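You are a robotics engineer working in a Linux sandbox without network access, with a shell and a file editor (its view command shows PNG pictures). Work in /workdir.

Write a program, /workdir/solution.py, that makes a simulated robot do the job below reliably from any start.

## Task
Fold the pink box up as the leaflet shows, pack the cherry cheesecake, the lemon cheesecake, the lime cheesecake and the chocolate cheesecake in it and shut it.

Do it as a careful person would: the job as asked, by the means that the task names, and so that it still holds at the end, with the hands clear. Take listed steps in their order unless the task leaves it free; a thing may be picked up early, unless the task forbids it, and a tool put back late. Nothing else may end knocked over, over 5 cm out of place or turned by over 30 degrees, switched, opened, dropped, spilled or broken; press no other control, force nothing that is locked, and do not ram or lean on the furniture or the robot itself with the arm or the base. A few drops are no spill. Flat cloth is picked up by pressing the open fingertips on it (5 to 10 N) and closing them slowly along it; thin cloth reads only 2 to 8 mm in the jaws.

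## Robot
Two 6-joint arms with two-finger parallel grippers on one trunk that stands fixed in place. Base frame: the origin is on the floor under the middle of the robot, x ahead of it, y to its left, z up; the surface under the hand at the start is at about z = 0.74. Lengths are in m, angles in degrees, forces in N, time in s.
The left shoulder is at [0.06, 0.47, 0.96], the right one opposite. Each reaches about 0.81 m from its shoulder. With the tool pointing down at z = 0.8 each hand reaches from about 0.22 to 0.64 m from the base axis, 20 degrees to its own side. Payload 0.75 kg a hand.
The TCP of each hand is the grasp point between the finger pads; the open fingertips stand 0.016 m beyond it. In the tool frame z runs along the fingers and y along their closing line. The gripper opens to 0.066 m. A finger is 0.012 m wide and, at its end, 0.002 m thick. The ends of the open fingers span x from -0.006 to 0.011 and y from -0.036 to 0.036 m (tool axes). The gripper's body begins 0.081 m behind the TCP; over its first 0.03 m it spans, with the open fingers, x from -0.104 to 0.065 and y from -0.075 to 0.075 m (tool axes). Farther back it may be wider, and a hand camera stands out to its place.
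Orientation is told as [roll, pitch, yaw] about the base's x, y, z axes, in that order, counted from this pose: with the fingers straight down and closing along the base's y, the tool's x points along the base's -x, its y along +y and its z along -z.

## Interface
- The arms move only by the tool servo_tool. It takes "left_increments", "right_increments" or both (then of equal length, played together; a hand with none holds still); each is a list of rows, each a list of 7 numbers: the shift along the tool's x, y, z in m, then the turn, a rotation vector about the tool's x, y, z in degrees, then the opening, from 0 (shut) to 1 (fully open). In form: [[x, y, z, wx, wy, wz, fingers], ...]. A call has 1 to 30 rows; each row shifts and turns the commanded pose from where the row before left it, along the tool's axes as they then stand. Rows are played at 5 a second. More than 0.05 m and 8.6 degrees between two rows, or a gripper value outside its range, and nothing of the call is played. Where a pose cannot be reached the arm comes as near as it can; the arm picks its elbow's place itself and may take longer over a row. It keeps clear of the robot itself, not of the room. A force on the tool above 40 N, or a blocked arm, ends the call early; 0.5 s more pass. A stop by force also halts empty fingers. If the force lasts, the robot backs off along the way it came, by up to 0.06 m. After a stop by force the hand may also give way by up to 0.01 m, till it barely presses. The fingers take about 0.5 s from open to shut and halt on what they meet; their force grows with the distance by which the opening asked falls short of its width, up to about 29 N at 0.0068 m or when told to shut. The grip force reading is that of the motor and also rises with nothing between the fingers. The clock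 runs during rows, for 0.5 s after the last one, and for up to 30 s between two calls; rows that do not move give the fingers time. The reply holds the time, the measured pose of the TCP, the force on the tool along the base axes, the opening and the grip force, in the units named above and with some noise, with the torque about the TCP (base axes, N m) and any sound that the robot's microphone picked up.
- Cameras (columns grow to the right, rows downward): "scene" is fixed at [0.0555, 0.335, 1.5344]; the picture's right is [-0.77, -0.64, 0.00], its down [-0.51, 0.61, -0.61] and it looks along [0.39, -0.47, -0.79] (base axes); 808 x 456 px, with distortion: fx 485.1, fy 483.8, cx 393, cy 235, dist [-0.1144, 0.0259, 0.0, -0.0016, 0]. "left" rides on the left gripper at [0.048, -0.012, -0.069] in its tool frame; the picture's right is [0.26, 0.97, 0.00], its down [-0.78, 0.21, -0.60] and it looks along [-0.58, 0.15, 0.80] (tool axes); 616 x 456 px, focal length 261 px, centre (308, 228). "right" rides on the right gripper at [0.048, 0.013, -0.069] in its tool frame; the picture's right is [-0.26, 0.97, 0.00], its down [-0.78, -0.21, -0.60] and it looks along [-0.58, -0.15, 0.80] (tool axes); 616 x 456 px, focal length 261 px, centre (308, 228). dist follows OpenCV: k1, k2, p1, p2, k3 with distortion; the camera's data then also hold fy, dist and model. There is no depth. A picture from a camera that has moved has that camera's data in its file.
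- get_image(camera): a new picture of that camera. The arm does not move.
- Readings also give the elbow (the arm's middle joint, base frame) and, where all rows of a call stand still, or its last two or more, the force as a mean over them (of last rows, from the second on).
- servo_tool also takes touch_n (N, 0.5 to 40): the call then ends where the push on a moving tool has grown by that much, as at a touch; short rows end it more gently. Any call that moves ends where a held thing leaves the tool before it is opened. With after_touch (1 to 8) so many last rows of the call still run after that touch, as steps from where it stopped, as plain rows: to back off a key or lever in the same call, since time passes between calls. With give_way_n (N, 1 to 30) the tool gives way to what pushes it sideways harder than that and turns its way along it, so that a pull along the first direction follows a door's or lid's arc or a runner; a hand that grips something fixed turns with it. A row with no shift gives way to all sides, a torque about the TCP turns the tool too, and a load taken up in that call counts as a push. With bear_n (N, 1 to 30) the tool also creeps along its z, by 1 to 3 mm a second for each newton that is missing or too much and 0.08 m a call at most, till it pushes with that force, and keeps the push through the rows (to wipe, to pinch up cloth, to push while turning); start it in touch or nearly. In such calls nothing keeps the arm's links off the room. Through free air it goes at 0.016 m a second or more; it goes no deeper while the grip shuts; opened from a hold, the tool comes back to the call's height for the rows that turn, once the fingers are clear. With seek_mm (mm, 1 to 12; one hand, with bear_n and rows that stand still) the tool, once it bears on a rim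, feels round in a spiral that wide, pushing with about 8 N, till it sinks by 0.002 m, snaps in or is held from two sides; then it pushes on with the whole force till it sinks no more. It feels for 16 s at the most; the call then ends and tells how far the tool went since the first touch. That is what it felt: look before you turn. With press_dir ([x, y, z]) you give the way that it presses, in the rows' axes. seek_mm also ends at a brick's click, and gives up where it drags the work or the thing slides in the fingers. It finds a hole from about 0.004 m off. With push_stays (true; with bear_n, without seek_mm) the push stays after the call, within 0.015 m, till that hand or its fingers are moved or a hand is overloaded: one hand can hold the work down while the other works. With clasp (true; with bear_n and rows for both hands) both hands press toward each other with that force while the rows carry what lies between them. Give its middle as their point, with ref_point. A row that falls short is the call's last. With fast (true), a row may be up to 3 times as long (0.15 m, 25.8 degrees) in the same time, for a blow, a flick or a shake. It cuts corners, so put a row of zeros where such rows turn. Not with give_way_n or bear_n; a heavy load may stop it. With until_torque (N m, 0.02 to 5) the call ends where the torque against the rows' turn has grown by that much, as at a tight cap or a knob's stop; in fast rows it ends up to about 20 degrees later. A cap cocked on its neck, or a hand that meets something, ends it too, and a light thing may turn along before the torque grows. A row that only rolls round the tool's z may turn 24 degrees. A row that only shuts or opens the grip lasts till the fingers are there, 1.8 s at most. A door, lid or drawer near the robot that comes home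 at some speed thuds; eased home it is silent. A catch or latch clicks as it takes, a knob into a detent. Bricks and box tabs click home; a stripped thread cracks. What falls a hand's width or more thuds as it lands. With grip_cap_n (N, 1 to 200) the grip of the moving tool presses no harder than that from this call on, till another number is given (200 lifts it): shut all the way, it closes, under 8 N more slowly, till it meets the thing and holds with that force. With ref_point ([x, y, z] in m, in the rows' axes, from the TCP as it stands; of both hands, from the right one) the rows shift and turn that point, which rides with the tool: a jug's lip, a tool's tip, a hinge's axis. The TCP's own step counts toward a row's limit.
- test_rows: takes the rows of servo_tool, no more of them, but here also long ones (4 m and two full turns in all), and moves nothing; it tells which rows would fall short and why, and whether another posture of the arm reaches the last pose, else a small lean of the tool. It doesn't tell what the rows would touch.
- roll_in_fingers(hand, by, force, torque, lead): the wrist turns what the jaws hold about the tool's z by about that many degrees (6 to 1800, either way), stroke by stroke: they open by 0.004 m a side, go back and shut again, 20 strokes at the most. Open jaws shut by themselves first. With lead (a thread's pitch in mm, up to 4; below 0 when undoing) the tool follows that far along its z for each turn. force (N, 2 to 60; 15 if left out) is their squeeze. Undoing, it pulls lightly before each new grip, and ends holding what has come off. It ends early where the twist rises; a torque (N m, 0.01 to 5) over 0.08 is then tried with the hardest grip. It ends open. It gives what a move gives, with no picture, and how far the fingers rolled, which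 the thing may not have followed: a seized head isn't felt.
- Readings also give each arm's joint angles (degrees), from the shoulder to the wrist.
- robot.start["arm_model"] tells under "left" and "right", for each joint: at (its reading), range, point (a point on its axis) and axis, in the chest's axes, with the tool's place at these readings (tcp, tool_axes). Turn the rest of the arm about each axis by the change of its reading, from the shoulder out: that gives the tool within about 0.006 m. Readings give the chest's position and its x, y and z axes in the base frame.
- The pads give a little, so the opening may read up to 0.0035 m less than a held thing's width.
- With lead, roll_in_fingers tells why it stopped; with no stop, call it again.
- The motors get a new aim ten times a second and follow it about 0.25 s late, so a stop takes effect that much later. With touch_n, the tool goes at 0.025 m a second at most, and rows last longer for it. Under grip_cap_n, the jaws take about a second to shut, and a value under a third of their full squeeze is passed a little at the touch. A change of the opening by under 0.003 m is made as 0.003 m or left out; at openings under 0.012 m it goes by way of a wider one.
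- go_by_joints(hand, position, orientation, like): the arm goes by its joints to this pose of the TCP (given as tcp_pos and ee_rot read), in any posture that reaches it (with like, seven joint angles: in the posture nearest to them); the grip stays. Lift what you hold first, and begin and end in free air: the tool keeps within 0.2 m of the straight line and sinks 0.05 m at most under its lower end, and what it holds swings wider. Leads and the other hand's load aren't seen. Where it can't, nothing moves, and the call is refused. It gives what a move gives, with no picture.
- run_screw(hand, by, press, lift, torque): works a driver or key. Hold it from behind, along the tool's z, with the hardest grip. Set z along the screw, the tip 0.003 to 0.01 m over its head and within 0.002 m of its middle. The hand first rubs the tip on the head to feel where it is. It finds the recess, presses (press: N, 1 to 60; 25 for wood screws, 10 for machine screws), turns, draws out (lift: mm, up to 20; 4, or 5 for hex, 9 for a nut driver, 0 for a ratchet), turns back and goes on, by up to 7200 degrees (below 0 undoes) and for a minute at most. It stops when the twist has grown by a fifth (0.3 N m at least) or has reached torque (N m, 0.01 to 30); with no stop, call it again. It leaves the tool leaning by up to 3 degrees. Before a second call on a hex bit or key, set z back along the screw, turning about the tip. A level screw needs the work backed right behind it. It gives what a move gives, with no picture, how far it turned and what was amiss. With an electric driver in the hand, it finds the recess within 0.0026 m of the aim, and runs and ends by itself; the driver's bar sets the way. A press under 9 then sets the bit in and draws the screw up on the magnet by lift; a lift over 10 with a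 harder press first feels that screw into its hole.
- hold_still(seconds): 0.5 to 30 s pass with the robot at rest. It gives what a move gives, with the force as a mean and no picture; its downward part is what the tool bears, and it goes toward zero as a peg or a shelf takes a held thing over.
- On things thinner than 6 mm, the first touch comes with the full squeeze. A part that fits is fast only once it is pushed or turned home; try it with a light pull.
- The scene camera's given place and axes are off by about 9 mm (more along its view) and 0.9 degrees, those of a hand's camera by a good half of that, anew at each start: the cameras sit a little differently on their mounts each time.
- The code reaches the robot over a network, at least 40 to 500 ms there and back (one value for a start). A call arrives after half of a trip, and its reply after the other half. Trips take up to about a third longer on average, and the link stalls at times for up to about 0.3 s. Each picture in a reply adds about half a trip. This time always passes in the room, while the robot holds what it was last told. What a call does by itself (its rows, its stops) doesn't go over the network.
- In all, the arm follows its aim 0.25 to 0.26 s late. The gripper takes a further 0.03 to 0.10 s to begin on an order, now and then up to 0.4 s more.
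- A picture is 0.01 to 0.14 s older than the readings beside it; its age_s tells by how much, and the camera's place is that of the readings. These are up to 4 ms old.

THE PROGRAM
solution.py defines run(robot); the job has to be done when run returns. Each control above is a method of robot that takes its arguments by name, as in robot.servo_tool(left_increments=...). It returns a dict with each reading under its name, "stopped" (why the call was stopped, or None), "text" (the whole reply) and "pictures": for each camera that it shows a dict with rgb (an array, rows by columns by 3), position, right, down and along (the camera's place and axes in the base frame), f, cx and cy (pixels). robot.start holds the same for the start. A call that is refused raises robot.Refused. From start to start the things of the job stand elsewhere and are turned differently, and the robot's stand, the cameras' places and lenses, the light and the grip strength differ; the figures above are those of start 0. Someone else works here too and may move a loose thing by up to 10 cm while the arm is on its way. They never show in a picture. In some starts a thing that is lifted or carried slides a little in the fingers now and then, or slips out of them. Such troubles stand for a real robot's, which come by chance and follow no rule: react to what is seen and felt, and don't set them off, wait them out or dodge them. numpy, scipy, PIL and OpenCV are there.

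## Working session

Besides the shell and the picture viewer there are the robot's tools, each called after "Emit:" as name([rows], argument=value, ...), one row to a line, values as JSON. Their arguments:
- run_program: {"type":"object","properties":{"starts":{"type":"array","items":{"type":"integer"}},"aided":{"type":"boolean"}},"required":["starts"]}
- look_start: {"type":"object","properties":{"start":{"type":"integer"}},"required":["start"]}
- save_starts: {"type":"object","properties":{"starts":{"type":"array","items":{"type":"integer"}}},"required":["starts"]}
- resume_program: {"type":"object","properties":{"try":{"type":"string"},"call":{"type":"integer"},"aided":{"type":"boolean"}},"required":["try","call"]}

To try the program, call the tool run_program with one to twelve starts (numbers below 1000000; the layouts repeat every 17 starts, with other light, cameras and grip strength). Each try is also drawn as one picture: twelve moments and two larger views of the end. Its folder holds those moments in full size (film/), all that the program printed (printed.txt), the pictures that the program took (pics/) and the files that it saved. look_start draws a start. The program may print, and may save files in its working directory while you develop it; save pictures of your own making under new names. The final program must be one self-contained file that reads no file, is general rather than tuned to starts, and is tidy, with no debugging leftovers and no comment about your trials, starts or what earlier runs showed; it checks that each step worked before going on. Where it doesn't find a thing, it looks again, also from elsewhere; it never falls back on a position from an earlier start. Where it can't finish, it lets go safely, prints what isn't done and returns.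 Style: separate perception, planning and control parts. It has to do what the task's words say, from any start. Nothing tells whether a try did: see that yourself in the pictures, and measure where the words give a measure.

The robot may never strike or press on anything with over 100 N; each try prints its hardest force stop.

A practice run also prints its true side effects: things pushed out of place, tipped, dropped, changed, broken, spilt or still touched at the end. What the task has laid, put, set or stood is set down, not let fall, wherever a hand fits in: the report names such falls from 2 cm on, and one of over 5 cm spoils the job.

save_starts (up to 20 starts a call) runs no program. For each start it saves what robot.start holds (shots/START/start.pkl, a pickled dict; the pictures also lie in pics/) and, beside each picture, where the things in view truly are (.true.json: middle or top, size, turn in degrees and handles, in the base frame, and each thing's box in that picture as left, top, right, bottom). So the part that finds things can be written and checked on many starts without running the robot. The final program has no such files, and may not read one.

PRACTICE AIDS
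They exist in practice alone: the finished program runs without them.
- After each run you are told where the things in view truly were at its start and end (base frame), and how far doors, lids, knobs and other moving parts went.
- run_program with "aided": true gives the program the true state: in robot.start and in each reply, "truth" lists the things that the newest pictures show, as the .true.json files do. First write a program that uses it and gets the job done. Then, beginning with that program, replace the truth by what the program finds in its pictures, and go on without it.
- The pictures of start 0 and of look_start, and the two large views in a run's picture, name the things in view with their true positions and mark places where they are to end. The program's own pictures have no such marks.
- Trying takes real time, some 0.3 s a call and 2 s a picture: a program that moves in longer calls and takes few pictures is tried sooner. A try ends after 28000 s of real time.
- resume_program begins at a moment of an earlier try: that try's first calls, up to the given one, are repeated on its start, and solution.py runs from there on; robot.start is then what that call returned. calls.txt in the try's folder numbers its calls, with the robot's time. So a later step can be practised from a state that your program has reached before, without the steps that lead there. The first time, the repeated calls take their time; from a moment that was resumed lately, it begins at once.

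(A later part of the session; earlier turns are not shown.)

```bash
cd /workdir; cat src/parts/p4_control.py; cat src/bed.py
```

```text
# ==================================================================================================
# Control: the soft arms, and the calls to the robot
# ==================================================================================================

class Arm:
    """An arm's readings, its commanded pose, and a model of how its joints sag, rub and give."""

    STIFFNESS = np.array([165.0, 210, 300, 80, 150, 13])
    MOST_PUSH = 31                           # keeps the force reading under the robot's stop

    def __init__(self, start, hand):
        self.hand, self.kinematics = hand, Kinematics(start, hand)
        self.read(start)
        self.mount = inverse(self.reading) @ camera_pose(start['pictures'][hand])
        self.opening = self.width / MM
        self.way = np.zeros(6)               # in which each joint last moved, from -1 to 1
        self.holding = False                 # whether it would matter if the jaws lost their hold
        self.adrift = False                  # whether the commanded pose is only roughly known
        self.play = np.radians([0, 1.25, 0.35, 0, 0, 0, 0.17, 1.1, 0.47, 0.15, 0.25, 0.18, 2, 1.7])
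        self.play_covariance = np.diag(np.radians(
            [0.03, 0.25, 0.2, 0.1, 0.1, 0.05, 0.05, 0.25, 0.12, 0.05, 0.08, 0.05, 1, 0.5]) ** 2)
        self.stand_still()

    def read(self, reply):
        self.reading = tool_pose(reply, self.hand)
        joints = np.radians(reply[self.hand + '_joint angles'])[Kinematics.JOINTS]
        self.joints = self.kinematics.solve(self.reading, joints)[0]
        self.width = reply[self.hand + '_grip_width']

    def stand_still(self):
        """Take the measured pose as the commanded one."""
        self.commanded, self.aim, self.wrench = self.reading, self.joints, np.zeros(6)

    def lag(self, joints, way):
        """The matrix that takes the figures of sag and friction to reading less command."""
        far = norm(self.kinematics.stretch(self.kinematics.forward(joints))[:2]) - 0.45
        matrix = np.c_[np.eye(6), -np.diag(way), np.zeros((6, 2))]
        matrix[1, 12:] = far, -way[1] * far
        return matrix

    def command(self, joints, wrench):
        """The pose to command so that the joints come to these and the tool pushes with a wrench."""
        self.way = np.clip(self.way + (joints - self.aim) / np.radians(0.12), -1, 1)
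        self.aim, self.wrench = joints, wrench
        size = norm(wrench[:3])
        lag = self.lag(joints, self.way * (1 - 0.5 * min(1, size / 18))) @ self.play
        jacobian = self.kinematics.jacobian(joints)[1]
        if size > 1:
            friction = self.STIFFNESS * (self.lag(joints, np.zeros(6)) @ self.play - lag)
            rub = np.linalg.lstsq(jacobian.T, friction, rcond=1e-3)[0][:3] @ wrench[:3] / size
            wrench = wrench * min(1, max(10, self.MOST_PUSH - rub) / size)
        return self.kinematics.forward(joints - lag + jacobian.T @ wrench / self.STIFFNESS)

    def learn(self, before):
        """Refine the figures of sag and friction after a move through free air."""
        commanded, error = self.kinematics.solve(self.commanded, self.joints)
        moved = (self.joints - before) * self.way > np.radians(0.3)
        short = (self.aim - self.joints) * self.way > np.radians(0.05)
        use = (np.abs(self.way) > 0.99) & (moved | short)
        matrix = self.lag(self.joints, self.way)[use]
        surprise = (self.joints - commanded)[use] - matrix @ self.play
        if error > 1e-4 or not use.any() or np.abs(surprise).max() > np.radians(2):
            return
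        drift = [0.01, 0.06, 0.04, 0.02, 0.02, 0.02, 0.01, 0.05, 0.03, 0.01, 0.01, 0.01, 0, 0]
        covariance = self.play_covariance + np.diag(np.radians(drift) ** 2)
        noise = np.diag(np.radians([0.06, 0.15, 0.15, 0.1, 0.1, 0.15])[use] ** 2)
        gain = covariance @ matrix.T @ np.linalg.inv(matrix @ covariance @ matrix.T + noise)
        self.play = self.play + gain @ surprise
        self.play_covariance = covariance - gain @ matrix @ covariance


def split(start, end, least=0):
    """The shifts and turns of the rows from one pose to another, each with the pose it ends at."""
    change, rows = inverse(start) @ end, []
    shift, turn = change[:3, 3], rotvec(change[:3, :3])
    count = int(max(norm(shift) / 0.049, np.degrees(norm(turn)) / 8.5, least)) + 1
    for i in range(count):
        row = np.r_[rot(-turn * i / count) @ shift / count, np.degrees(turn / count)]
        start = start @ pose(rot(turn / count), row[:3])
        rows.append((row.tolist(), start))
    return rows


class Rig:
    """Moves the hands through keys and takes the pictures."""

    FULL_GRIP = 200

    def __init__(self, robot):
        self.robot = robot
        self.arms = {hand: Arm(robot.start, hand) for hand in HANDS}
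        self.world = World(robot.start, self.arms)
        self.planner = Planner(self.world)
        self.goal = {hand: Key(self.world.tool(hand)) for hand in HANDS}
        self.clicks = 0

    def call(self, control, **arguments):
        try:
            reply = getattr(self.robot, control)(**arguments)
        except self.robot.Refused as refusal:
            raise Refusal(f'{control} was refused: {refusal}') from refusal
        if control != 'get_image':
            for arm in self.arms.values():
                arm.read(reply)
        self.clicks += sum(line.count('click') for line in reply['text'].splitlines()
                           if line.startswith('heard'))
        return reply

    def anchor(self, hand, commanded, joints):
        """Command a pose outright, in the posture nearest to these joints."""
        turn = Rotation.from_matrix(commanded[:3, :3] @ FINGERS_DOWN).as_euler('xyz', degrees=True)
        reply = self.call('go_by_joints', hand=hand, position=commanded[:3, 3].tolist(),
                          orientation=turn.tolist(),
                          like=np.degrees(np.insert(joints, 2, 0)).tolist())
        self.arms[hand].adrift = False
        return reply

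    def check(self, reply, moving=()):
        """Halt the moving hands if a call was cut short; returns the reason if it is harmless."""
        reason = reply['stopped'] or ''.join(re.findall(r'.*out of reach.*', reply['text']))
        slipped = 'left the tool' in reason
        if not reason or slipped and not any(
                arm.holding and hand in reason for hand, arm in self.arms.items()):
            return reason
        for hand in moving:
            arm = self.arms[hand]
            arm.stand_still()
            arm.commanded = arm.command(arm.joints, np.zeros(6))
            self.goal[hand] = Key(self.world.tool(hand))
        self.resume()
        raise (Slipped if slipped else Unreachable if 'out of reach' in reason else Setback)(reason)

    def resume(self, poses=None):
        """Restore the commanded poses, for which a stop has put the measured ones."""
        def stopped_again(hand, measured):
            arm = self.arms[hand]
            commanded = (poses or {}).get(hand, arm.commanded)
            try:
                reply = self.anchor(hand, commanded, arm.joints)
            except Refusal:
                arm.adrift = True
                reply = self.call('servo_tool', **{hand + '_increments': [
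                    row + [arm.opening / OPEN] for row, _ in split(measured, commanded)]})
            return 'left the tool' in (reply['stopped'] or '')

        for _ in range(4):
            readings = {hand: arm.reading for hand, arm in self.arms.items()}
            if not any(stopped_again(hand, readings[hand]) for hand in HANDS):
                return

    def look(self, camera):
        return self.world.picture(camera, self.call('get_image', camera=camera)['pictures'][camera])

    def wait(self, seconds):
        if self.check(self.call('hold_still', seconds=seconds)):
            self.resume()

    def gap(self, hand):
        """The opening that the jaws read, in millimetres."""
        return self.arms[hand].width / MM

    def error(self, hand):
        return apply(self.world.tool(hand), TIP) - self.goal[hand].tip

    def path(self, hand, keys, step, turn):
        """The tool's pose, its opening and its wrench for each row on the way through keys."""
        arm, last, path = self.arms[hand], self.goal[hand], []
        opening, wrench = arm.opening, arm.wrench
        for key in keys:
            opening = float(np.clip(opening if key.width is None else key.width, 0, OPEN))
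            swing = rotvec(key.pose[:3, :3] @ last.pose[:3, :3].T)
            shift, more = key.tip - last.tip, key.wrench - wrench
            count = int(np.ceil(max(norm(shift) / MM / step, np.degrees(norm(swing)) / turn,
                                    norm(more[:3]) / 6, key.rows, 1)))
            for part in np.arange(1, count + 1) / count:
                axes = rot(swing * part) @ last.pose[:3, :3]
                path.append((pose(axes, last.tip + shift * part - axes @ TIP), opening,
                             wrench + more * part))
            last, wrench = key, key.wrench
        joints = [arm.aim]
        for tool, _, _ in path:
            joints.append(self.planner.joints(hand, tool, joints[-1]))
        return [(q, opening, wrench) for q, (_, opening, wrench) in zip(joints[1:], path)]

    def rows(self, hand, path):
        """The rows that command a path, each with the pose that it ends at."""
        arm, rows = self.arms[hand], []
        for joints, opening, wrench in path:
            last, swing = arm.commanded, np.abs(joints - arm.aim).max()
            arm.commanded = arm.command(joints, wrench)
            arm.holding &= opening <= arm.opening
            arm.opening = opening
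            rows += [(row + [opening / OPEN], end)
                     for row, end in split(last, arm.commanded, swing / 0.25)]
        return rows

    def play(self, rows, options):
        """Play the hands' rows, which are equal in number, going on after harmless stops."""
        done, count = 0, max(map(len, rows.values()))
        while done < count:
            increments = {hand + '_increments': [row for row, _ in rows[hand][done:done + 30]]
                          for hand in rows}
            reason = self.check(self.call('servo_tool', **increments, **options), rows)
            stopped_in = re.search(r'row (\d+)', reason)
            done = min(count, done + (max(1, int(stopped_in[1])) if stopped_in else 30))
            if reason:
                self.resume({hand: rows[hand][done - 1][1] for hand in rows})

    def move(self, frame=None, step=30, turn=7, rest=1, grip=None, free=False, **keys):
        """Take one hand or both through keys in a frame, by so many mm and degrees a row.

        rest rows of standing still follow. grip caps the jaws' force from now on. A free move
        touches nothing, so that the arms' play can be learnt from it.
        """
        frame = np.eye(4) if frame is None else frame
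        keys = {hand: [key.on(frame) for key in (k if isinstance(k, list) else [k])]
                for hand, k in keys.items()}
        paths = {hand: self.path(hand, keys[hand], step, turn) for hand in keys}
        before = {hand: self.arms[hand].joints for hand in keys}
        rows = {hand: self.rows(hand, paths[hand]) for hand in keys}
        count = max(map(len, rows.values())) + rest
        for hand in keys:
            row, last = rows[hand][-1]
            rows[hand] += [([0.0] * 6 + row[6:], last)] * (count - len(rows[hand]))
            self.goal[hand] = Key(keys[hand][-1].pose)
        self.play(rows, {} if grip is None else {'grip_cap_n': grip})
        for hand in keys if free else ():
            self.arms[hand].learn(before[hand])

    def set_jaws(self, hand, width, grip=FULL_GRIP, rest=1):
        self.move(grip=grip, rest=rest, **{hand: self.goal[hand].jaws(width, rows=3)})

    def grasp(self, hand, thing, widths, grip=FULL_GRIP, rest=1):
        """Shut the jaws on a thing that has to read between two widths."""
        self.set_jaws(hand, 0, grip, rest)
        if self.gap(hand) > widths[1]:
            self.wait(1.5)
        if not widths[0] < self.gap(hand) < widths[1]:
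            raise Setback(f'{thing} is not between the fingers')
        self.arms[hand].holding = True

    def jump(self, hand, key):
        """Go by the joints to a key in the base frame; this also fixes the commanded pose."""
        arm = self.arms[hand]
        before = arm.aim = arm.joints
        near = norm(key.tip - apply(self.world.tool(hand), TIP)) < 0.03
        joints = self.planner.joints(hand, key.pose, before) if near \
            else self.planner.posture(hand, key.pose)
        commanded = arm.command(joints, np.zeros(6))
        reply = self.anchor(hand, commanded, joints)
        arm.commanded, self.goal[hand] = commanded, Key(key.pose)
        if self.check(reply, [hand]):
            self.resume()
        arm.learn(before)

    def travel(self, hand, key, frame=None, lowest=0):
        """Go through free air to a key."""
        def go(straight):
            keys = self.planner.route(hand, self.goal[hand], key, lowest, straight)
            self.move(turn=8, free=True, **{hand: keys})

        key = key if frame is None else key.on(frame)
        try:
            go(straight=True)
        except Unreachable:
            go(straight=False)
        if norm(self.error(hand)) > 0.012 or self.arms[hand].adrift:
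            with contextlib.suppress(Refusal):
                self.jump(hand, key)

    def approach(self, hand, keys, frame=None, tolerance=2):
        """Go straight through free air, and correct until the fingertips are at the last key."""
        self.move(frame, step=14, free=True, **{hand: keys})
        with contextlib.suppress(Unreachable):
            for _ in range(3):
                if norm(self.error(hand)) > tolerance * MM:
                    self.arms[hand].aim = self.arms[hand].joints
                    self.move(free=True, **{hand: self.goal[hand]})

    def rebase(self, hand, key):
        """Take a key as the hand's goal, without counting the change as a move of its joints."""
        arm = self.arms[hand]
        arm.aim, self.goal[hand] = self.planner.joints(hand, key.pose, arm.joints), Key(key.pose)
"""test bed: go on from any moment of an earlier try with a pickled job of the same start"""
import devlog,pickle,traceback,time
from devlog import *
import final as F
def truth(job,tag=''):
    job.rig.call('get_image',camera='scene');tr=list(G['truth']);b=[t for t in tr if t['name']=='pink box']
    log('  TRUTH',tag,brief(true_folds(tr)),'' if not b else ints([b[0]['centre'][0]*1e3,b[0]['centre'][1]*1e3,b[0]['yaw']%360])+' tilt%d z%.0f'%(b[0]['tilt'],b[0]['centre'][2]*1e3))
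def bed(robot,pkl,fn,probe=None,patience=99,until='raise the back'):
    G['probe']=probe;G['f']=open('out.txt','w');G['until']=until;G['patience']=patience;install();F.print=lambda *a:log('PRINT',*a)
    try:
        job,first,G['calls'],G['t']=pickle.load(open('/workdir/runs/'+pkl,'rb'));job.rig.robot=robot;G['calls']=0
        G['titles']=[t for t,_ in job.steps()];G['step']=first
        Job.steps=(lambda old:lambda s:old(s)[first:])(Job.steps)
        job.pins={}
        for h,a in job.rig.arms.items():
            a.read(robot.start);a.stand_still();a.opening=a.width/MM;a.holding=False;job.rig.goal[h]=Key(job.world.tool(h))
        fn(job)
    except SystemExit:log('EXIT')
    except Exception:log('CRASH',traceback.format_exc())
    log('END',time.strftime('%X'))
def place_by(job,hand,key):
    B=job.world.tool(hand)@inverse(key.pose);yaw=np.arctan2(B[1,0],B[0,0])%(2*np.pi)
    p=apply(job.world.tool(hand),TIP)-rot(UP*yaw)@key.tip
    job.world.state[job.world.PLACE]=p[0],p[1],yaw;log('place',ints(job.world.place*[1e3,1e3,57.3]))
def hold(job,hand,key):
    """command a key (box frame) outright"""
    rig=job.rig;a=rig.arms[hand];key=key.on(job.world.box);q=job.planner.joints(hand,key.pose,a.joints)
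    a.commanded=a.command(q,key.wrench);rig.anchor(hand,a.commanded,q);rig.goal[hand]=Key(key.pose)
    if key.width is not None:a.opening=key.width
```

```bash
cd /workdir; sed -n 330,420p src/parts/p3_planning.py; ls runs | tail -30; cat runs/082_start412/calls.txt | sed -n 488,520p | cut -c1-260
```

```text
def on_front_edge(tilt):
    """Both left fingertips on the front wall's top, where the lid meets it."""
    return leaning((0, -73, 52), tilt, width=OPEN)


SPOTS = ((-28, 33), (28, 33), (-28, -23), (28, -23))     # the cakes' places, the back row first
GRIP_DEPTH = 11.5                                        # of the pads' middle under a cake's top
CAKE_FREE = 52                                           # the opening that lets a cake go


def on_cake(top, tilt, heading, width=None):
    """The left jaws about a cake whose top has its middle at a point, in metres."""
    return leaning(top / MM - GRIP_DEPTH * UP, tilt, heading, width=width, at=(0, 0, -5))


def spot_top(spot):
    return np.r_[spot, CARD + CAKE_HEIGHT - 2.5] * MM


def on_spot(spot, tilt, width=None):
    """The left jaws about a cake on a spot; in the back row the hand keeps off the side wall."""
    return on_cake(spot_top(spot), tilt, 90 - 15 * np.sign(spot[0]) * (spot[1] > 0), width)


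def most_tilt(spot):
    """How far the fingers can lean at a spot without meeting the front wall."""
    return 31 if spot[1] > 0 else 20


Stage = namedtuple('Stage', 'wish folds needs')


def make_stages():
    """For each stage: the best place for the box, its folds, and what the hands have to reach.

    A need is a hand with a list of options, each a list of keys.
    """
    flat = BLANK.folds()
    sides = BLANK.folds(side_l=82, side_r=82)
    ears = BLANK.folds(sides, **dict.fromkeys(EARS, 88))
    raised = BLANK.folds(ears, front=33, inner=20)
    tray = BLANK.folds(ears, front=90, top=80, inner=100)
    back = BLANK.folds(tray, back=35, lid=10)
    scoop, pin = front_scoop(), ('right', [BASE_PINS['right']])

    def pinches(name):
        return 'right', [CREASES[name].extremes()]

    def twists(names, folds):
        return [('right', [TWISTS[name].extremes(folds)]) for name in names]

    def any_of(keys):
        return 'left', [[key] for key in keys]

    rolls = ('left', [[stroke.keys[-1] for stroke in front_roll(tilt)] for tilt in (30, 34)])
    front_needs = [('left', [scoop[0] + scoop[1]]), pinches('inner'), pin]
    ear_needs = [any_of(keys) for keys in FRONT_PINS.values()] + twists(EARS, sides)
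    spots = [any_of(on_spot(spot, tilt, CAKE_FREE) for tilt in (10, most_tilt(spot))) for spot in SPOTS]
    return {
        'side_l': Stage((405, -190, 180), flat, [pinches('side_l')]),
        'side_r': Stage((395, -190, 180), flat, [pinches('side_r')]),
        'ears': Stage((365, -180, 183), sides, ear_needs),
        'front': Stage((365, -180, 183), ears, front_needs),
        'roll': Stage((365, -180, 183), raised, [rolls, pin]),
        'lock': Stage((360, -118, 183), tray, [
            ('left', [wall_lever(3)[0]]), ('right', [[on_ridge(-76, 55)]])]),
        'back': Stage((355, -118, 185), tray, [
            ('left', [[on_wall(22, 25), on_wall(85, 36), on_wall(22, 25).on(tipped(TIPPING))]]),
            ('right', [[beyond_flap(345, 30), under_flap(35, 5), under_flap(91, 30)]])]),
        'wings': Stage((355, -118, 185), back,
                       [any_of(BASE_PINS['left'])] + twists(WINGS + ('flap',), back)),
        'pack': Stage((325, -95, 183), back, spots + [
            ('left', [[on_flap(23, 55, 30), on_flap(12, 100), on_lid(0, 3, 32)]]),
            ('left', [[on_front_edge(3).raised(38), on_front_edge(3)]]),
            ('right', [[behind(290, 35, OPEN), behind_lid(90, 10), behind_lid(90, 67),
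                        behind(84, 38, OPEN)]])])}


STAGES = make_stages()


class Planner:
    """Answers what the arms can reach and what is in their way."""

    LONGEST = 0.59                           # from the shoulder to the wrist
    LEAST_SLACK = -0.012                     # what the margins can give up in need
    STAND = (-0.3, -0.6, 0), (0.18, 0.6, 0.833)
    SIDEWAYS = 0.62                          # beyond the stand's ends there may be a wall

    def __init__(self, world):
        self.world, self.arms = world, world.arms
072_start316
072_start317
072_start318
072_start319
072_start322
073_start310
073_start312
073_start318
073_start319
074_start318
075_start310
076_start310
077_start310
078_start310
079_start310
080_start310
081_start310
082_start400
082_start401
082_start402
082_start403
082_start404
082_start406
082_start410
082_start412
082_start414
082_start416
083_start412
084_start412
085_start412
488 1139.4 s servo_tool
489 1141.9 s servo_tool
490 1142.0 s get_image
491 1144.1 s servo_tool
492 1145.6 s servo_tool
493 1145.7 s get_image
494 1148.4 s servo_tool
495 1150.4 s servo_tool
496 1156.6 s servo_tool
497 1160.7 s servo_tool
498 1162.1 s servo_tool
499 1162.2 s get_image
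500 1171.7 s servo_tool
501 1171.8 s get_image
502 1173.3 s servo_tool
503 1174.3 s servo_tool
504 1175.7 s servo_tool
505 1179.2 s servo_tool
506 1180.5 s servo_tool
507 1183.0 s servo_tool
508 1185.0 s servo_tool
509 1188.3 s servo_tool
510 1193.0 s servo_tool
511 1195.8 s servo_tool
512 1199.5 s servo_tool
513 1199.7 s get_image
514 1210.7 s servo_tool
515 1214.5 s servo_tool
516 1214.6 s get_image
517 1214.8 s get_image
518 1215.0 s get_image
519 1227.9 s servo_tool
520 1231.7 s servo_tool
```

```bash
cd /workdir; cat tmp/bed_last.py; cat src/devlog.py; cat l.sh; cat tmp/pv.py
```

```text
import sys;sys.path.insert(0,'/workdir/src')
from devlog import *
def run(robot):
    print({k:v for k,v in robot.start.items() if k.startswith(('right_','left_'))})
    for c in('scene','left','right'):
        r=robot.get_image(camera=c);tr=r['truth']
        print(c,brief(true_folds(tr)),[(t['name'],t['centre'],t.get('yaw'),t.get('tilt')) for t in tr if t['name'] in('pink box','cake board')])
"""development wrapper: logs beside the final program, which itself ignores the truth"""
import os
os.environ['OMP_NUM_THREADS']='1'
import sys,pickle,glob,time,traceback,copy
import final as F
from final import *
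cv2.setNumThreads(1)
try:
    import threadpoolctl;threadpoolctl.threadpool_limits(1)
except Exception:pass
SHORT={'right side':'side_r','left side':'side_l','right back ear':'back_ear_r','left back ear':'back_ear_l','right front ear':'front_ear_r','left front ear':'front_ear_l','back wall':'back','front wall':'front','inner wall':'inner','wall top':'top','lid':'lid','lid flap':'flap','right lid wing':'wing_r','left lid wing':'wing_l'}
AB=dict(side_r='sR',side_l='sL',back_ear_r='bR',back_ear_l='bL',front_ear_r='fR',front_ear_l='fL',wing_r='wR',wing_l='wL',front='F',top='T',inner='I',back='B',lid='L',flap='P')
G=dict(t=0,calls=0,truth=[],known={},f=None)
def log(*a):
    if G['f']:print('%4.0f c%d'%(G['t'],G['calls']),*a,file=G['f'],flush=True)
def brief(o):return ' '.join(f'{AB[n]}{o[n]:.0f}' for n in AB if n in o and abs(o[n])>2.5)
def true_folds(tr):return {SHORT[t['name'][9:]]:t['now'] for t in tr if t['name'][9:] in SHORT}
def where(depth=2):
    st=[f for f in traceback.extract_stack() if f.filename.endswith('final.py')]
    st=[f for f in st if f.name not in('run','persist','move','follow','adopt','call','check','look')]
    return '.'.join(f.name for f in st[-3:])
def ints(v):return '['+' '.join('%.0f'%x for x in v)+']'
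def compare(w):
    tr=G['truth'];tf=true_folds(tr);e={n:w.angle(n) for n in AB};b=[t for t in tr if t['name']=='pink box']
    s='E'+ints(w.place*[1e3,1e3,57.3])+' '+brief(e)
    if b:s+=' | T'+ints([b[0]['centre'][0]*1e3,b[0]['centre'][1]*1e3,b[0]['yaw']%360])+(' tilt%d'%b[0]['tilt'] if b[0]['tilt'] else '')
    bad={n:v for n,v in tf.items() if abs(v-e[n])>3.5}
    return s+(' OFF '+' '.join(f'{AB[n]}{v:.0f}' for n,v in bad.items()) if bad else '')
def overlay(w,p,state=None,z=1):
    state=w.state if state is None else state
    o=np.clip(p.colour[...,::-1]*1.15,0,255).astype(np.uint8);o=cv2.resize(o,None,fx=z,fy=z)
    L=outline(p,inverse(on_table(state[w.PLACE]))@w.camera(p,state)[0],BLANK.frames(state[w.FOLDS:]))
    for uv,ou in zip(L.pixel,L.outer):cv2.circle(o,tuple(((uv+.5)*z-.5).round().astype(int).tolist()),1,(0,255,0) if ou else (255,255,0),-1)
    return o
def wrap(cls,name):
    def deco(fn):
        old=getattr(cls,name);setattr(cls,name,lambda s,*a,**k:fn(old,s,*a,**k))
    return deco
def install():
    @wrap(Rig,'call')
    def _(old,s,control,**k):
        try:r=old(s,control,**k)
        except Setback as e:log('REFUSED',e);raise
        G['calls']+=1;G['t']=r.get('t',G['t']);G['last']=r;G['lastm']=r if control!='get_image' else G.get('lastm')
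        if r.get('truth') and control=='get_image':G['truth']=r['truth']
        extra=[l for l in r['text'].split('\n') if l and not l.startswith(('left_','right_','chest','t:','left joints','right joints','truth','stops so far','taken'))]
        extra=[l for l in extra if l!='taken']
        if extra:log('  !',where(),' / '.join(extra)[:260])
        return r
    @wrap(Rig,'look')
    def _(old,s,camera):
        p=old(s,camera);p.call=G['calls'];d=dict(G['last']['pictures'][camera]);d['rgb']=cv2.imencode('.png',np.asarray(d['rgb'],np.uint8))[1];p.data=d;return p
    @wrap(Rig,'move')
    def _(old,s,*a,**k):
        try:old(s,*a,**k)
        finally:
            B=s.world.box;r=G.get('lastm') or {}
            for h in HANDS:
                if h in k and r.get(h+'_force'):log('    m',where(),h[0],'tip',ints(apply(inverse(B),apply(s.world.tool(h),TIP))*1e3),'err',ints(s.error(h)@B[:3,:3]*1e3),'F',ints(np.array(r.get(h+'_mean force',r[h+'_force']))@B[:3,:3]),'w%.1f sq%.0f'%(s.gap(h),r[h+'_grip_force']))
            if G.get('probe') and re.search(G['probe'],where()) and not sys.exc_info()[0] and not k.get('free'):
                s.call('get_image',camera='scene');log('      probe',brief(true_folds(G['truth'])))
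    @wrap(World,'adopt')
    def _(old,s,fit):
        G['fit']=fit;return old(s,fit)
    def looked(old,s,pics,*a,**k):
        ps=pics if isinstance(pics,list) else [pics];before=copy.deepcopy(s);t0=time.process_time()
        ok=old(s,pics,*a,**k);f=G['fit'];n=ps[0].call
        pickle.dump((before,[(p.camera,p.call,p.joints,p.data) for p in ps],a,k,G['truth']),open(f'w{n:04d}.pkl','wb'))
        o=overlay(s,ps[0],f.state);cv2.putText(o,f'{n} {where()[-30:]} {"" if ok else "BAD"}',(5,20),0,.6,(255,255,255),2);cv2.imwrite(f'v{n:04d}.jpg',o)
        log('  see',where(),ps[0].camera[0],'ok' if ok else 'BAD',f'{f.matched}/{f.edges} s{f.stray:.3f} c{f.cover:.0f} {time.process_time()-t0:.1f}s',compare(s));return ok
    for n in('follow','align','find_blank'):wrap(World,n)(looked)
    @wrap(World,'fit_mount')
    def _(old,s,p):
        ok=old(s,p);log('  mount',p.camera,ok,ints(s.state[s.MOUNT[p.camera]]*1e3));return ok
    @wrap(Planner,'station')
    def _(old,s,names,places,*a):
        t0=time.process_time();r=old(s,names,places,*a)
        if len(places)>1:log('  station',names,None if r[0] is None else ints(r[0]*[1e3,1e3,57.3]),'%.0f'%(r[1]*1e3),'%.1fs'%(time.process_time()-t0))
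        return r
    def cakes():return ' '.join(t['name'][:3]+ints(np.array(t['centre'])*1e3)+('tilt%d'%t['tilt'] if t['tilt']>3 else '') for t in G['truth'] if t['name'].endswith('cheesecake'))
    @wrap(Job,'see_cake')
    def _(old,s,fl,*a):
        r=old(s,fl,*a);log('  cake',fl,None if r is None else ints(r*1e3),'| T',cakes());return r
    def rim(pic,cam,guess,up=None,old=F.fit_rim):
        if up is None:return old(pic,cam,guess)
        r=old(pic,cam,guess,up);log('  inhand',ints((r[0]-guess)*1e3),'share %.2f'%r[1],ints(r[0]*1e3),'| T',cakes());return r
    F.fit_rim=rim
    @wrap(Job,'search_cakes')
    def _(old,s,*a):
        try:old(s,*a)
        finally:log('  cakes',' '.join(k[:3]+ints(v*1e3) for k,v in s.world.cakes.items()),'board',None if s.world.board is None else ints(s.world.board*[1e3,1e3,57.3]),'| T',cakes())
    def save(s,tag):
        r=s.rig.robot;s.rig.robot=None
        try:pickle.dump((s,G['step'],G['calls'],G['t']),open(f'job_c{G["calls"]:04d}_t{G["t"]:.1f}_{tag}.pkl','wb'))
        finally:s.rig.robot=r
    @wrap(Job,'persist')
    def _(old,s,title,action):
        G['step']=G['titles'].index(title);log('STEP',title,time.strftime('%X'),'cpu %.0f'%time.process_time());save(s,'step')
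        if G.get('until') and title.startswith(G['until']):raise SystemExit
        def act():
            try:action()
            except Setback as e:log('SETBACK',title,':',e,'@',' '.join(f'{f.name}:{f.lineno}' for f in traceback.extract_tb(e.__traceback__) if f.filename.endswith('final.py'))[-150:]);G['setbacks']=G.get('setbacks',0)+1;raise
        return old(s,title,act)
    @wrap(Job,'recover')
    def _(old,s):
        save(s,'recover')
        if G.get('setbacks',0)>G.get('patience',99):raise SystemExit
        try:old(s)
        except Setback as e:log('SETBACK in recover:',e,'@',' '.join(f'{f.name}:{f.lineno}' for f in traceback.extract_tb(e.__traceback__) if f.filename.endswith('final.py'))[-150:]);G['setbacks']=G.get('setbacks',0)+1;raise
def upgrade(job):
    job.__dict__.setdefault("confirmed",False);job.__dict__.setdefault("seated",False)
    w=job.world
    if not hasattr(w,'packed'):w.packed={};w.held=None;job.spots=list(SPOTS);job.tried=Counter();job.taken_from=None
def main(robot,until=None,patience=99,prepare=None,probe=None):
    G['probe']=probe
    G['f']=open('out.txt','w');G['until']=until;G['patience']=patience;install();F.print=lambda *a:log('PRINT',*a)
    st=robot.start;first=0;rec=False
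    try:
        if st['t']>0:
            log('start t',st['t'],st['left_tcp_pos'],st['right_tcp_pos'])
            near=lambda f:abs(float(f.split('_t')[-1].split('_')[0])-st['t'])
            for f in sorted((f for f in sorted(glob.glob('/workdir/runs/*_'+os.getcwd().split('_')[-1]+'/job_*.pkl'))[::-1] if near(f)<5),key=near):
                job,first,G['calls'],G['t']=pickle.load(open(f,'rb'));rec='recover' in f
                if all(norm(job.rig.arms[h].reading[:3,3]-st[h+'_tcp_pos'])<0.003 for h in HANDS):break
            else:raise RuntimeError('no pickle')
            [a.__dict__.setdefault(k,False) for a in job.rig.arms.values() for k in('adrift','holding')];log('resumed',f);upgrade(job);job.rig.robot=robot
        else:job=Job(robot)
        steps=job.steps();G['titles']=[t for t,_ in steps];G['step']=first
        Job.steps=(lambda old:lambda s:old(s)[first:])(Job.steps)
        for h,k in list(job.pins.items()):
            if h=='right':job.pins[h]=BASE_PINS['right'][0]
        if prepare:prepare(job)
        if rec:job.recover()
        job.run()
    except SystemExit:log('EXIT')
    except Exception:log('CRASH',traceback.format_exc())
    log('END',time.strftime('%X'),'cpu %.0f'%time.process_time())
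#!/bin/bash
# l.sh RUN [start] : summary of all starts of a run, or the log of one
cd /workdir/runs
if [ -z "$2" ]; then for d in $(ls -d $1_* | sort -V); do echo "== $d: $(grep STEP $d/out.txt | tail -1 | cut -c1-60) // $(tail -1 $d/out.txt | cut -c1-40)"; grep -E "SETBACK|CRASH|Error|REFUSED|Not done" $d/out.txt | cut -c1-${W:-190}; done
else grep -E "${3:-.}" $1_start$2/out.txt | awk -v a=${A:-0} -v b=${B:-99999} '{c=substr($2,2)+0; if($2!~/^c[0-9]/||(c>=a&&c<=b))print}' | cut -c1-${W:-190}; fi
"""pv.py scale cols run_start:call,call... -> m1.png of the program's own pictures"""
import sys,glob,cv2,numpy as np
z=float(sys.argv[1]);n=int(sys.argv[2]);ims=[]
for spec in sys.argv[3:]:
    run,cs=spec.split(':');d='/workdir/runs/'+run.replace('_','_start')
    fs=sorted(glob.glob(d+'/pics/*.png'));num=lambda f:int(f.split('/')[-1].split('_')[0])
    for c in cs.split(','):
        a,b=(map(int,c.split('-')) if '-' in c else (int(c),)*2)
        for f in fs:
            if a<=num(f)<=b:
                o=cv2.resize(cv2.imread(f),(int(616*z),int(456*z)));cv2.putText(o,run+' '+f.split('/')[-1][:-4],(5,18),0,.55,(255,255,255),2);ims.append(o)
while len(ims)%n:ims.append(ims[0]*0)
cv2.imwrite('/workdir/tmp/m1.png',np.vstack([np.hstack(ims[i:i+n]) for i in range(0,len(ims),n)]))
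```

```bash
cd /workdir; ls runs/082_start412 runs/085_start412; cat runs/085_start412/printed.txt | cut -c1-600; python3 tmp/pv.py 1 3 082_412:490-513; grep -n "class World" -A75 src/parts/p2_perception.py | head -150; grep -n "wing" src/parts/p1_models.py
```

```text
runs/082_start412:
calls.txt
film
film.png
pics
printed.txt
solution.py

runs/085_start412:
calls.txt
film
film.png
pics
printed.txt
solution.py
{'left_tcp_pos': [0.3202, 0.0432, 0.9349], 'left_ee_rot': [0.8, -20.7, -84.9], 'left_force': [1.0, -2.3, -0.8], 'left_wrist_torque': [-0.02, -0.05, 0.01], 'left_grip_width': 0.066, 'left_grip_force': 0.0, 'left_joint angles': [54.9, 19.1, 0.0, 90.8, 11.9, 52.2, -35.7], 'left_elbow': [0.1491, 0.3441, 1.2239], 'right_tcp_pos': [0.3319, -0.1744, 0.9161], 'right_ee_rot': [2.1, 42.5, -84.6], 'right_force': [-4.1, -3.6, 0.7], 'right_wrist_torque': [0.05, 0.09, 0.07], 'right_grip_width': 0.066, 'right_grip_force': 0.0, 'right_joint angles': [30.1, 5.5, 0.0, 123.8, 58.3, 44.8, 74.3], 'right_elbow': [0
scene sL89 bR89 bL89 wR93 wL94 F89 T87 B82 L18 P56 [('pink box', [0.329, -0.093, 0.741], -176.0, 0)]
left sL89 bR89 bL89 wR93 wL94 F89 T87 B82 L18 P56 [('pink box', [0.329, -0.093, 0.741], -176.0, 0)]
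right sL89 bR89 bL89 wR93 wL94 F89 T87 B82 L18 P56 [('pink box', [0.329, -0.093, 0.741], -176.0, 0)]
251:class World:
252-    """One Kalman filter for the arms' errors, the cameras' mounts, the box's place and its folds.
253-
254-    Each arm has fixed offsets of its joints and offsets that wander as its posture changes.
255-    """
256-
257-    OFFSETS = {'left': slice(0, 6), 'right': slice(6, 12)}
258-    WANDER = {'left': slice(12, 18), 'right': slice(18, 24)}
259-    MOUNT = {'left': slice(24, 30), 'right': slice(30, 36), 'scene': slice(36, 42)}
260-    PLACE = [42, 43, 44]
261-    FOLDS = 45
262-    WANDER_SIZE = np.radians([0.25, 0.25, 0.3, 0.45, 0.45, 0.4])
263-    REACHES = (40, 30, 20, 12, 8, 5, 3, 2.5)
264-
265-    def __init__(self, start, arms):
266-        self.arms = arms
267-        self.scene = camera_pose(start['pictures']['scene'])
268-        self.last_seen = {hand: arms[hand].joints for hand in HANDS}
269-        self.board = None
270-        self.cakes = {}                      # flavour -> the middle of a loose cake's top
271-        self.packed = {}                     # flavour -> the same of a packed one, in the box frame
272-        self.held = None                     # the frame of a cake's top in the left tool's
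273-        self.state = np.zeros(self.FOLDS + BLANK.count)
274-        spread = np.full(len(self.state), 1e-4)
275-        for hand in HANDS:
276-            spread[self.OFFSETS[hand]] = np.radians([1.5, 1.2, 1.2, 3, 3, 3])
277-            spread[self.WANDER[hand]] = self.WANDER_SIZE
278-            spread[self.MOUNT[hand]] = 0.004, 0.004, 0.007, 0.006, 0.006, 0.006
279-        spread[self.MOUNT['scene']] = 0.01, 0.01, 0.01, 0.012, 0.012, 0.012
280-        self.covariance = np.diag(spread ** 2)
281-
282-    @property
283-    def place(self):
284-        return self.state[self.PLACE]
285-
286-    @property
287-    def box(self):
288-        return on_table(self.place)
289-
290-    @property
291-    def folds(self):
292-        return self.state[self.FOLDS:].copy()
293-
294-    def angle(self, *names):
295-        """The sum of these folds, in degrees."""
296-        return float(np.degrees(sum(self.folds[BLANK.index[name]] for name in names)))
297-
298-    def reset(self, index, value, spread):
299-        self.state[index] = value
300-        self.covariance[index] = self.covariance[:, index] = 0
301-        self.covariance[index, index] = spread ** 2
302-
303-    def expect(self, spread, **degrees):
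304-        """Folds were changed, and are now thought to be at these angles."""
305-        for name, angle in degrees.items():
306-            self.reset(self.FOLDS + BLANK.index[name], np.radians(angle), np.radians(spread))
307-
308-    def loosen(self, spread, *names):
309-        """Folds may have changed by about so many degrees."""
310-        indices = [self.FOLDS + BLANK.index[name] for name in names]
311-        self.covariance[indices, indices] += np.radians(spread) ** 2
312-
313-    def nudge(self, shift, turn, place=None):
314-        """The box may have moved by about so many millimetres and degrees, or was put at a place."""
315-        self.covariance[self.PLACE, self.PLACE] += np.array([shift * MM] * 2 + [np.radians(turn)]) ** 2
316-        if place is not None:
317-            self.state[self.PLACE] = place
318-
319-    def memory(self, hand, joints):
320-        """How much of the wandering offsets still holds at these joints."""
321-        return np.exp(-norm(joints - self.last_seen[hand]) / 1.2)
322-
323-    def offsets(self, hand, joints):
324-        """True joint angles less their readings."""
325-        wander = self.state[self.WANDER[hand]] * self.memory(hand, joints)
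326-        return self.state[self.OFFSETS[hand]] + wander
241:    wing = [(77.1, 135.5), (85, 137), (92, 142), (103, 154), (117.5, 181), (117.5, 254),
249:        panels['wing' + end] = Panel('lid', (s * 77.1, 0), (0, -s), [np.multiply(wing, (s, 1))])
283:        following = np.roll(corners, -1, axis=0)
284:        if np.sum(corners[:, 0] * following[:, 1] - corners[:, 1] * following[:, 0]) < 0:
```

View /workdir/tmp/m1.png

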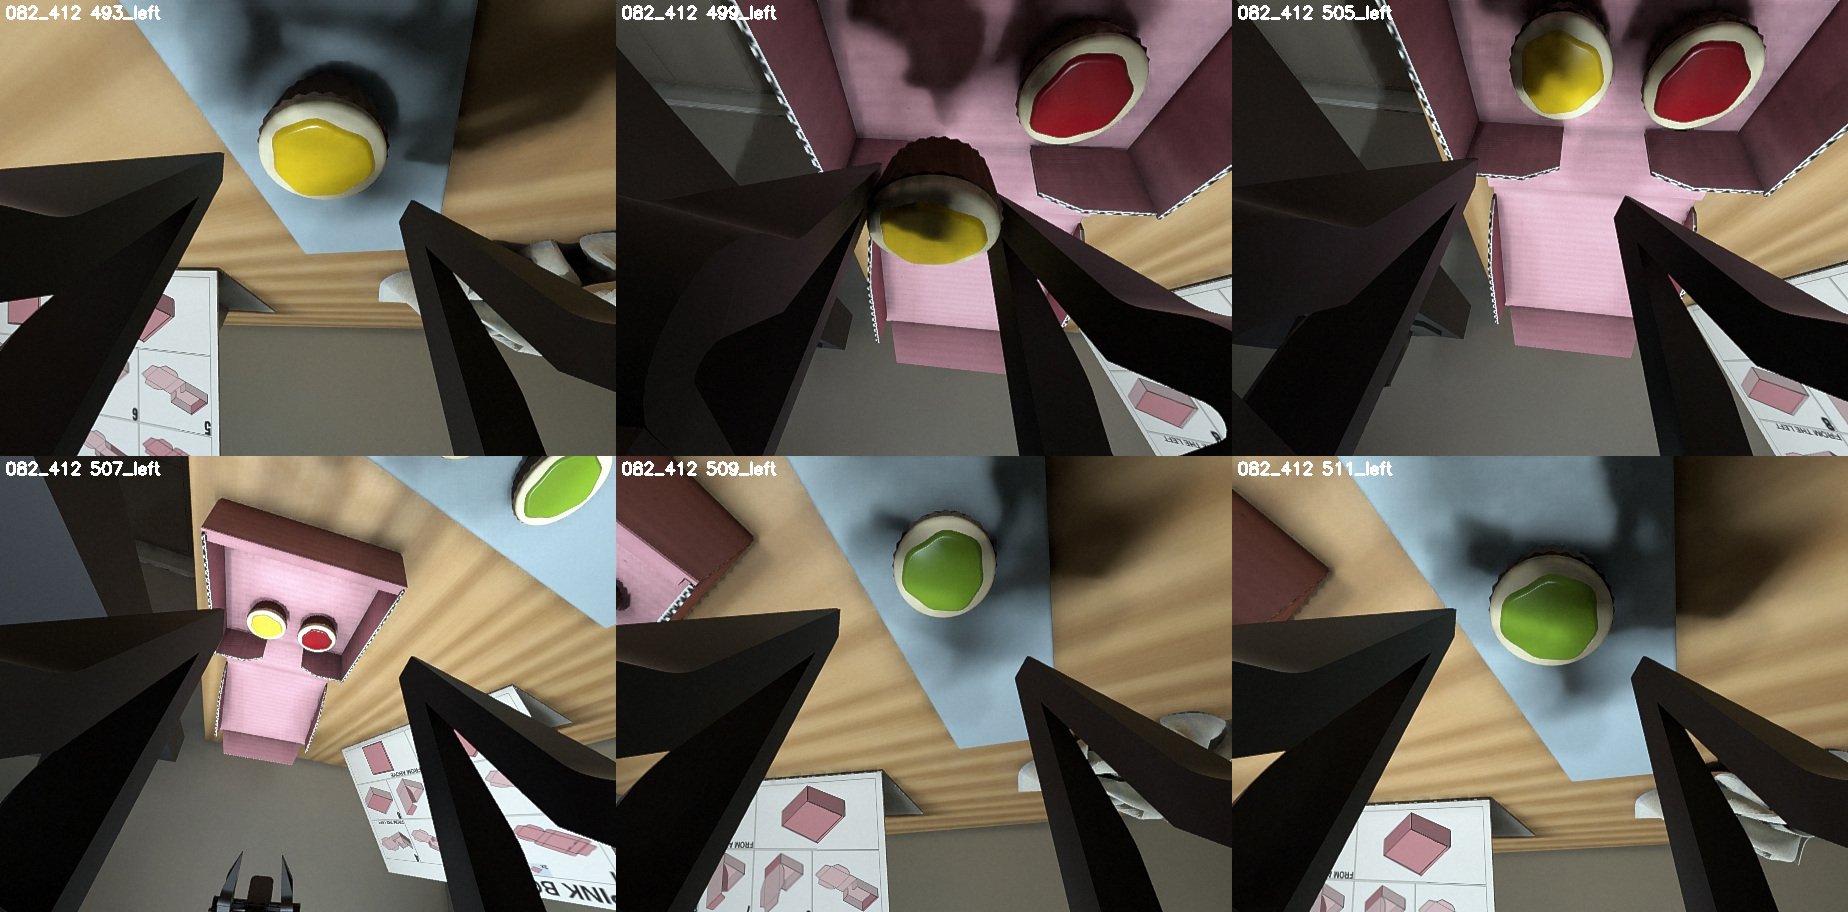

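```bash
cd /workdir; python3 tmp/pv.py 1 3 082_412:540-562; sed -n 225,262p src/parts/p1_models.py
```

```text
        return [both_halves(list(half))]

    tabs = [[(s * 29, -182.5), (s * 30, -185.7), (s * 60, -185.7), (s * 61, -182.5)]
            for s in (1, -1)]
    panels = {
        'base': Panel(None, (0, 0), (0, 0), band((81.5, -79), (81.5, 79))),
        'front': Panel('base', (0, -79), (-1, 0), band((83, -128.3), (83, -79))),
        'top': Panel('front', (0, -128.3), (-1, 0), band((79.5, -134.8), (79.5, -128.3))),
        'inner': Panel('top', (0, -134.8), (-1, 0), band((76.5, -182.5), (79.5, -134.8)) + tabs),
        'back': Panel('base', (0, 79), (1, 0), band((81.5, 79), (81.5, 128.3))),
        'lid': Panel('back', (0, 128.3), (1, 0), band((77.1, 128.3), (77.1, 276.2))),
        'flap': Panel('lid', (0, 276.2), (1, 0), band((72, 276.2), (60.5, 317))),
    }
    wall = [(81.5, -75.75), (130.7, -75.75), (130.7, 75.75), (81.5, 75.75)]
    front_ear = [(85, -75.75), (85, -135.5), (119, -135.5), (129, -116), (129, -75.75)]
    back_ear = [(85, 75.75), (129, 75.75), (129, 114), (119, 133), (85, 133)]
    wing = [(77.1, 135.5), (85, 137), (92, 142), (103, 154), (117.5, 181), (117.5, 254),
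            (77.1, 269.5)]
    for s, end in ((1, '_r'), (-1, '_l')):
        side = 'side' + end
        panels[side] = Panel('base', (s * 81.5, 0), (0, -s), [np.multiply(wall, (s, 1))])
        panels['front_ear' + end] = Panel(side, (0, -75.75), (-1, 0),
                                          [np.multiply(front_ear, (s, 1))])
        panels['back_ear' + end] = Panel(side, (0, 75.75), (1, 0), [np.multiply(back_ear, (s, 1))])
        panels['wing' + end] = Panel('lid', (s * 77.1, 0), (0, -s), [np.multiply(wing, (s, 1))])
    return panels


class Blank:
    """The card as rigid panels on hinges. Its folds are a vector of angles, one for each panel."""

    SLOTS = [[(s * 26.5, -75), (s * 63, -75), (s * 63, -70), (s * 26.5, -70)] for s in (1, -1)]

    def __init__(self):
        self.panels = blank_panels()
        self.index = {name: i for i, name in enumerate(self.panels)}
        self.count = len(self.panels)
        self.carried_by = np.zeros((self.count, self.count))
```

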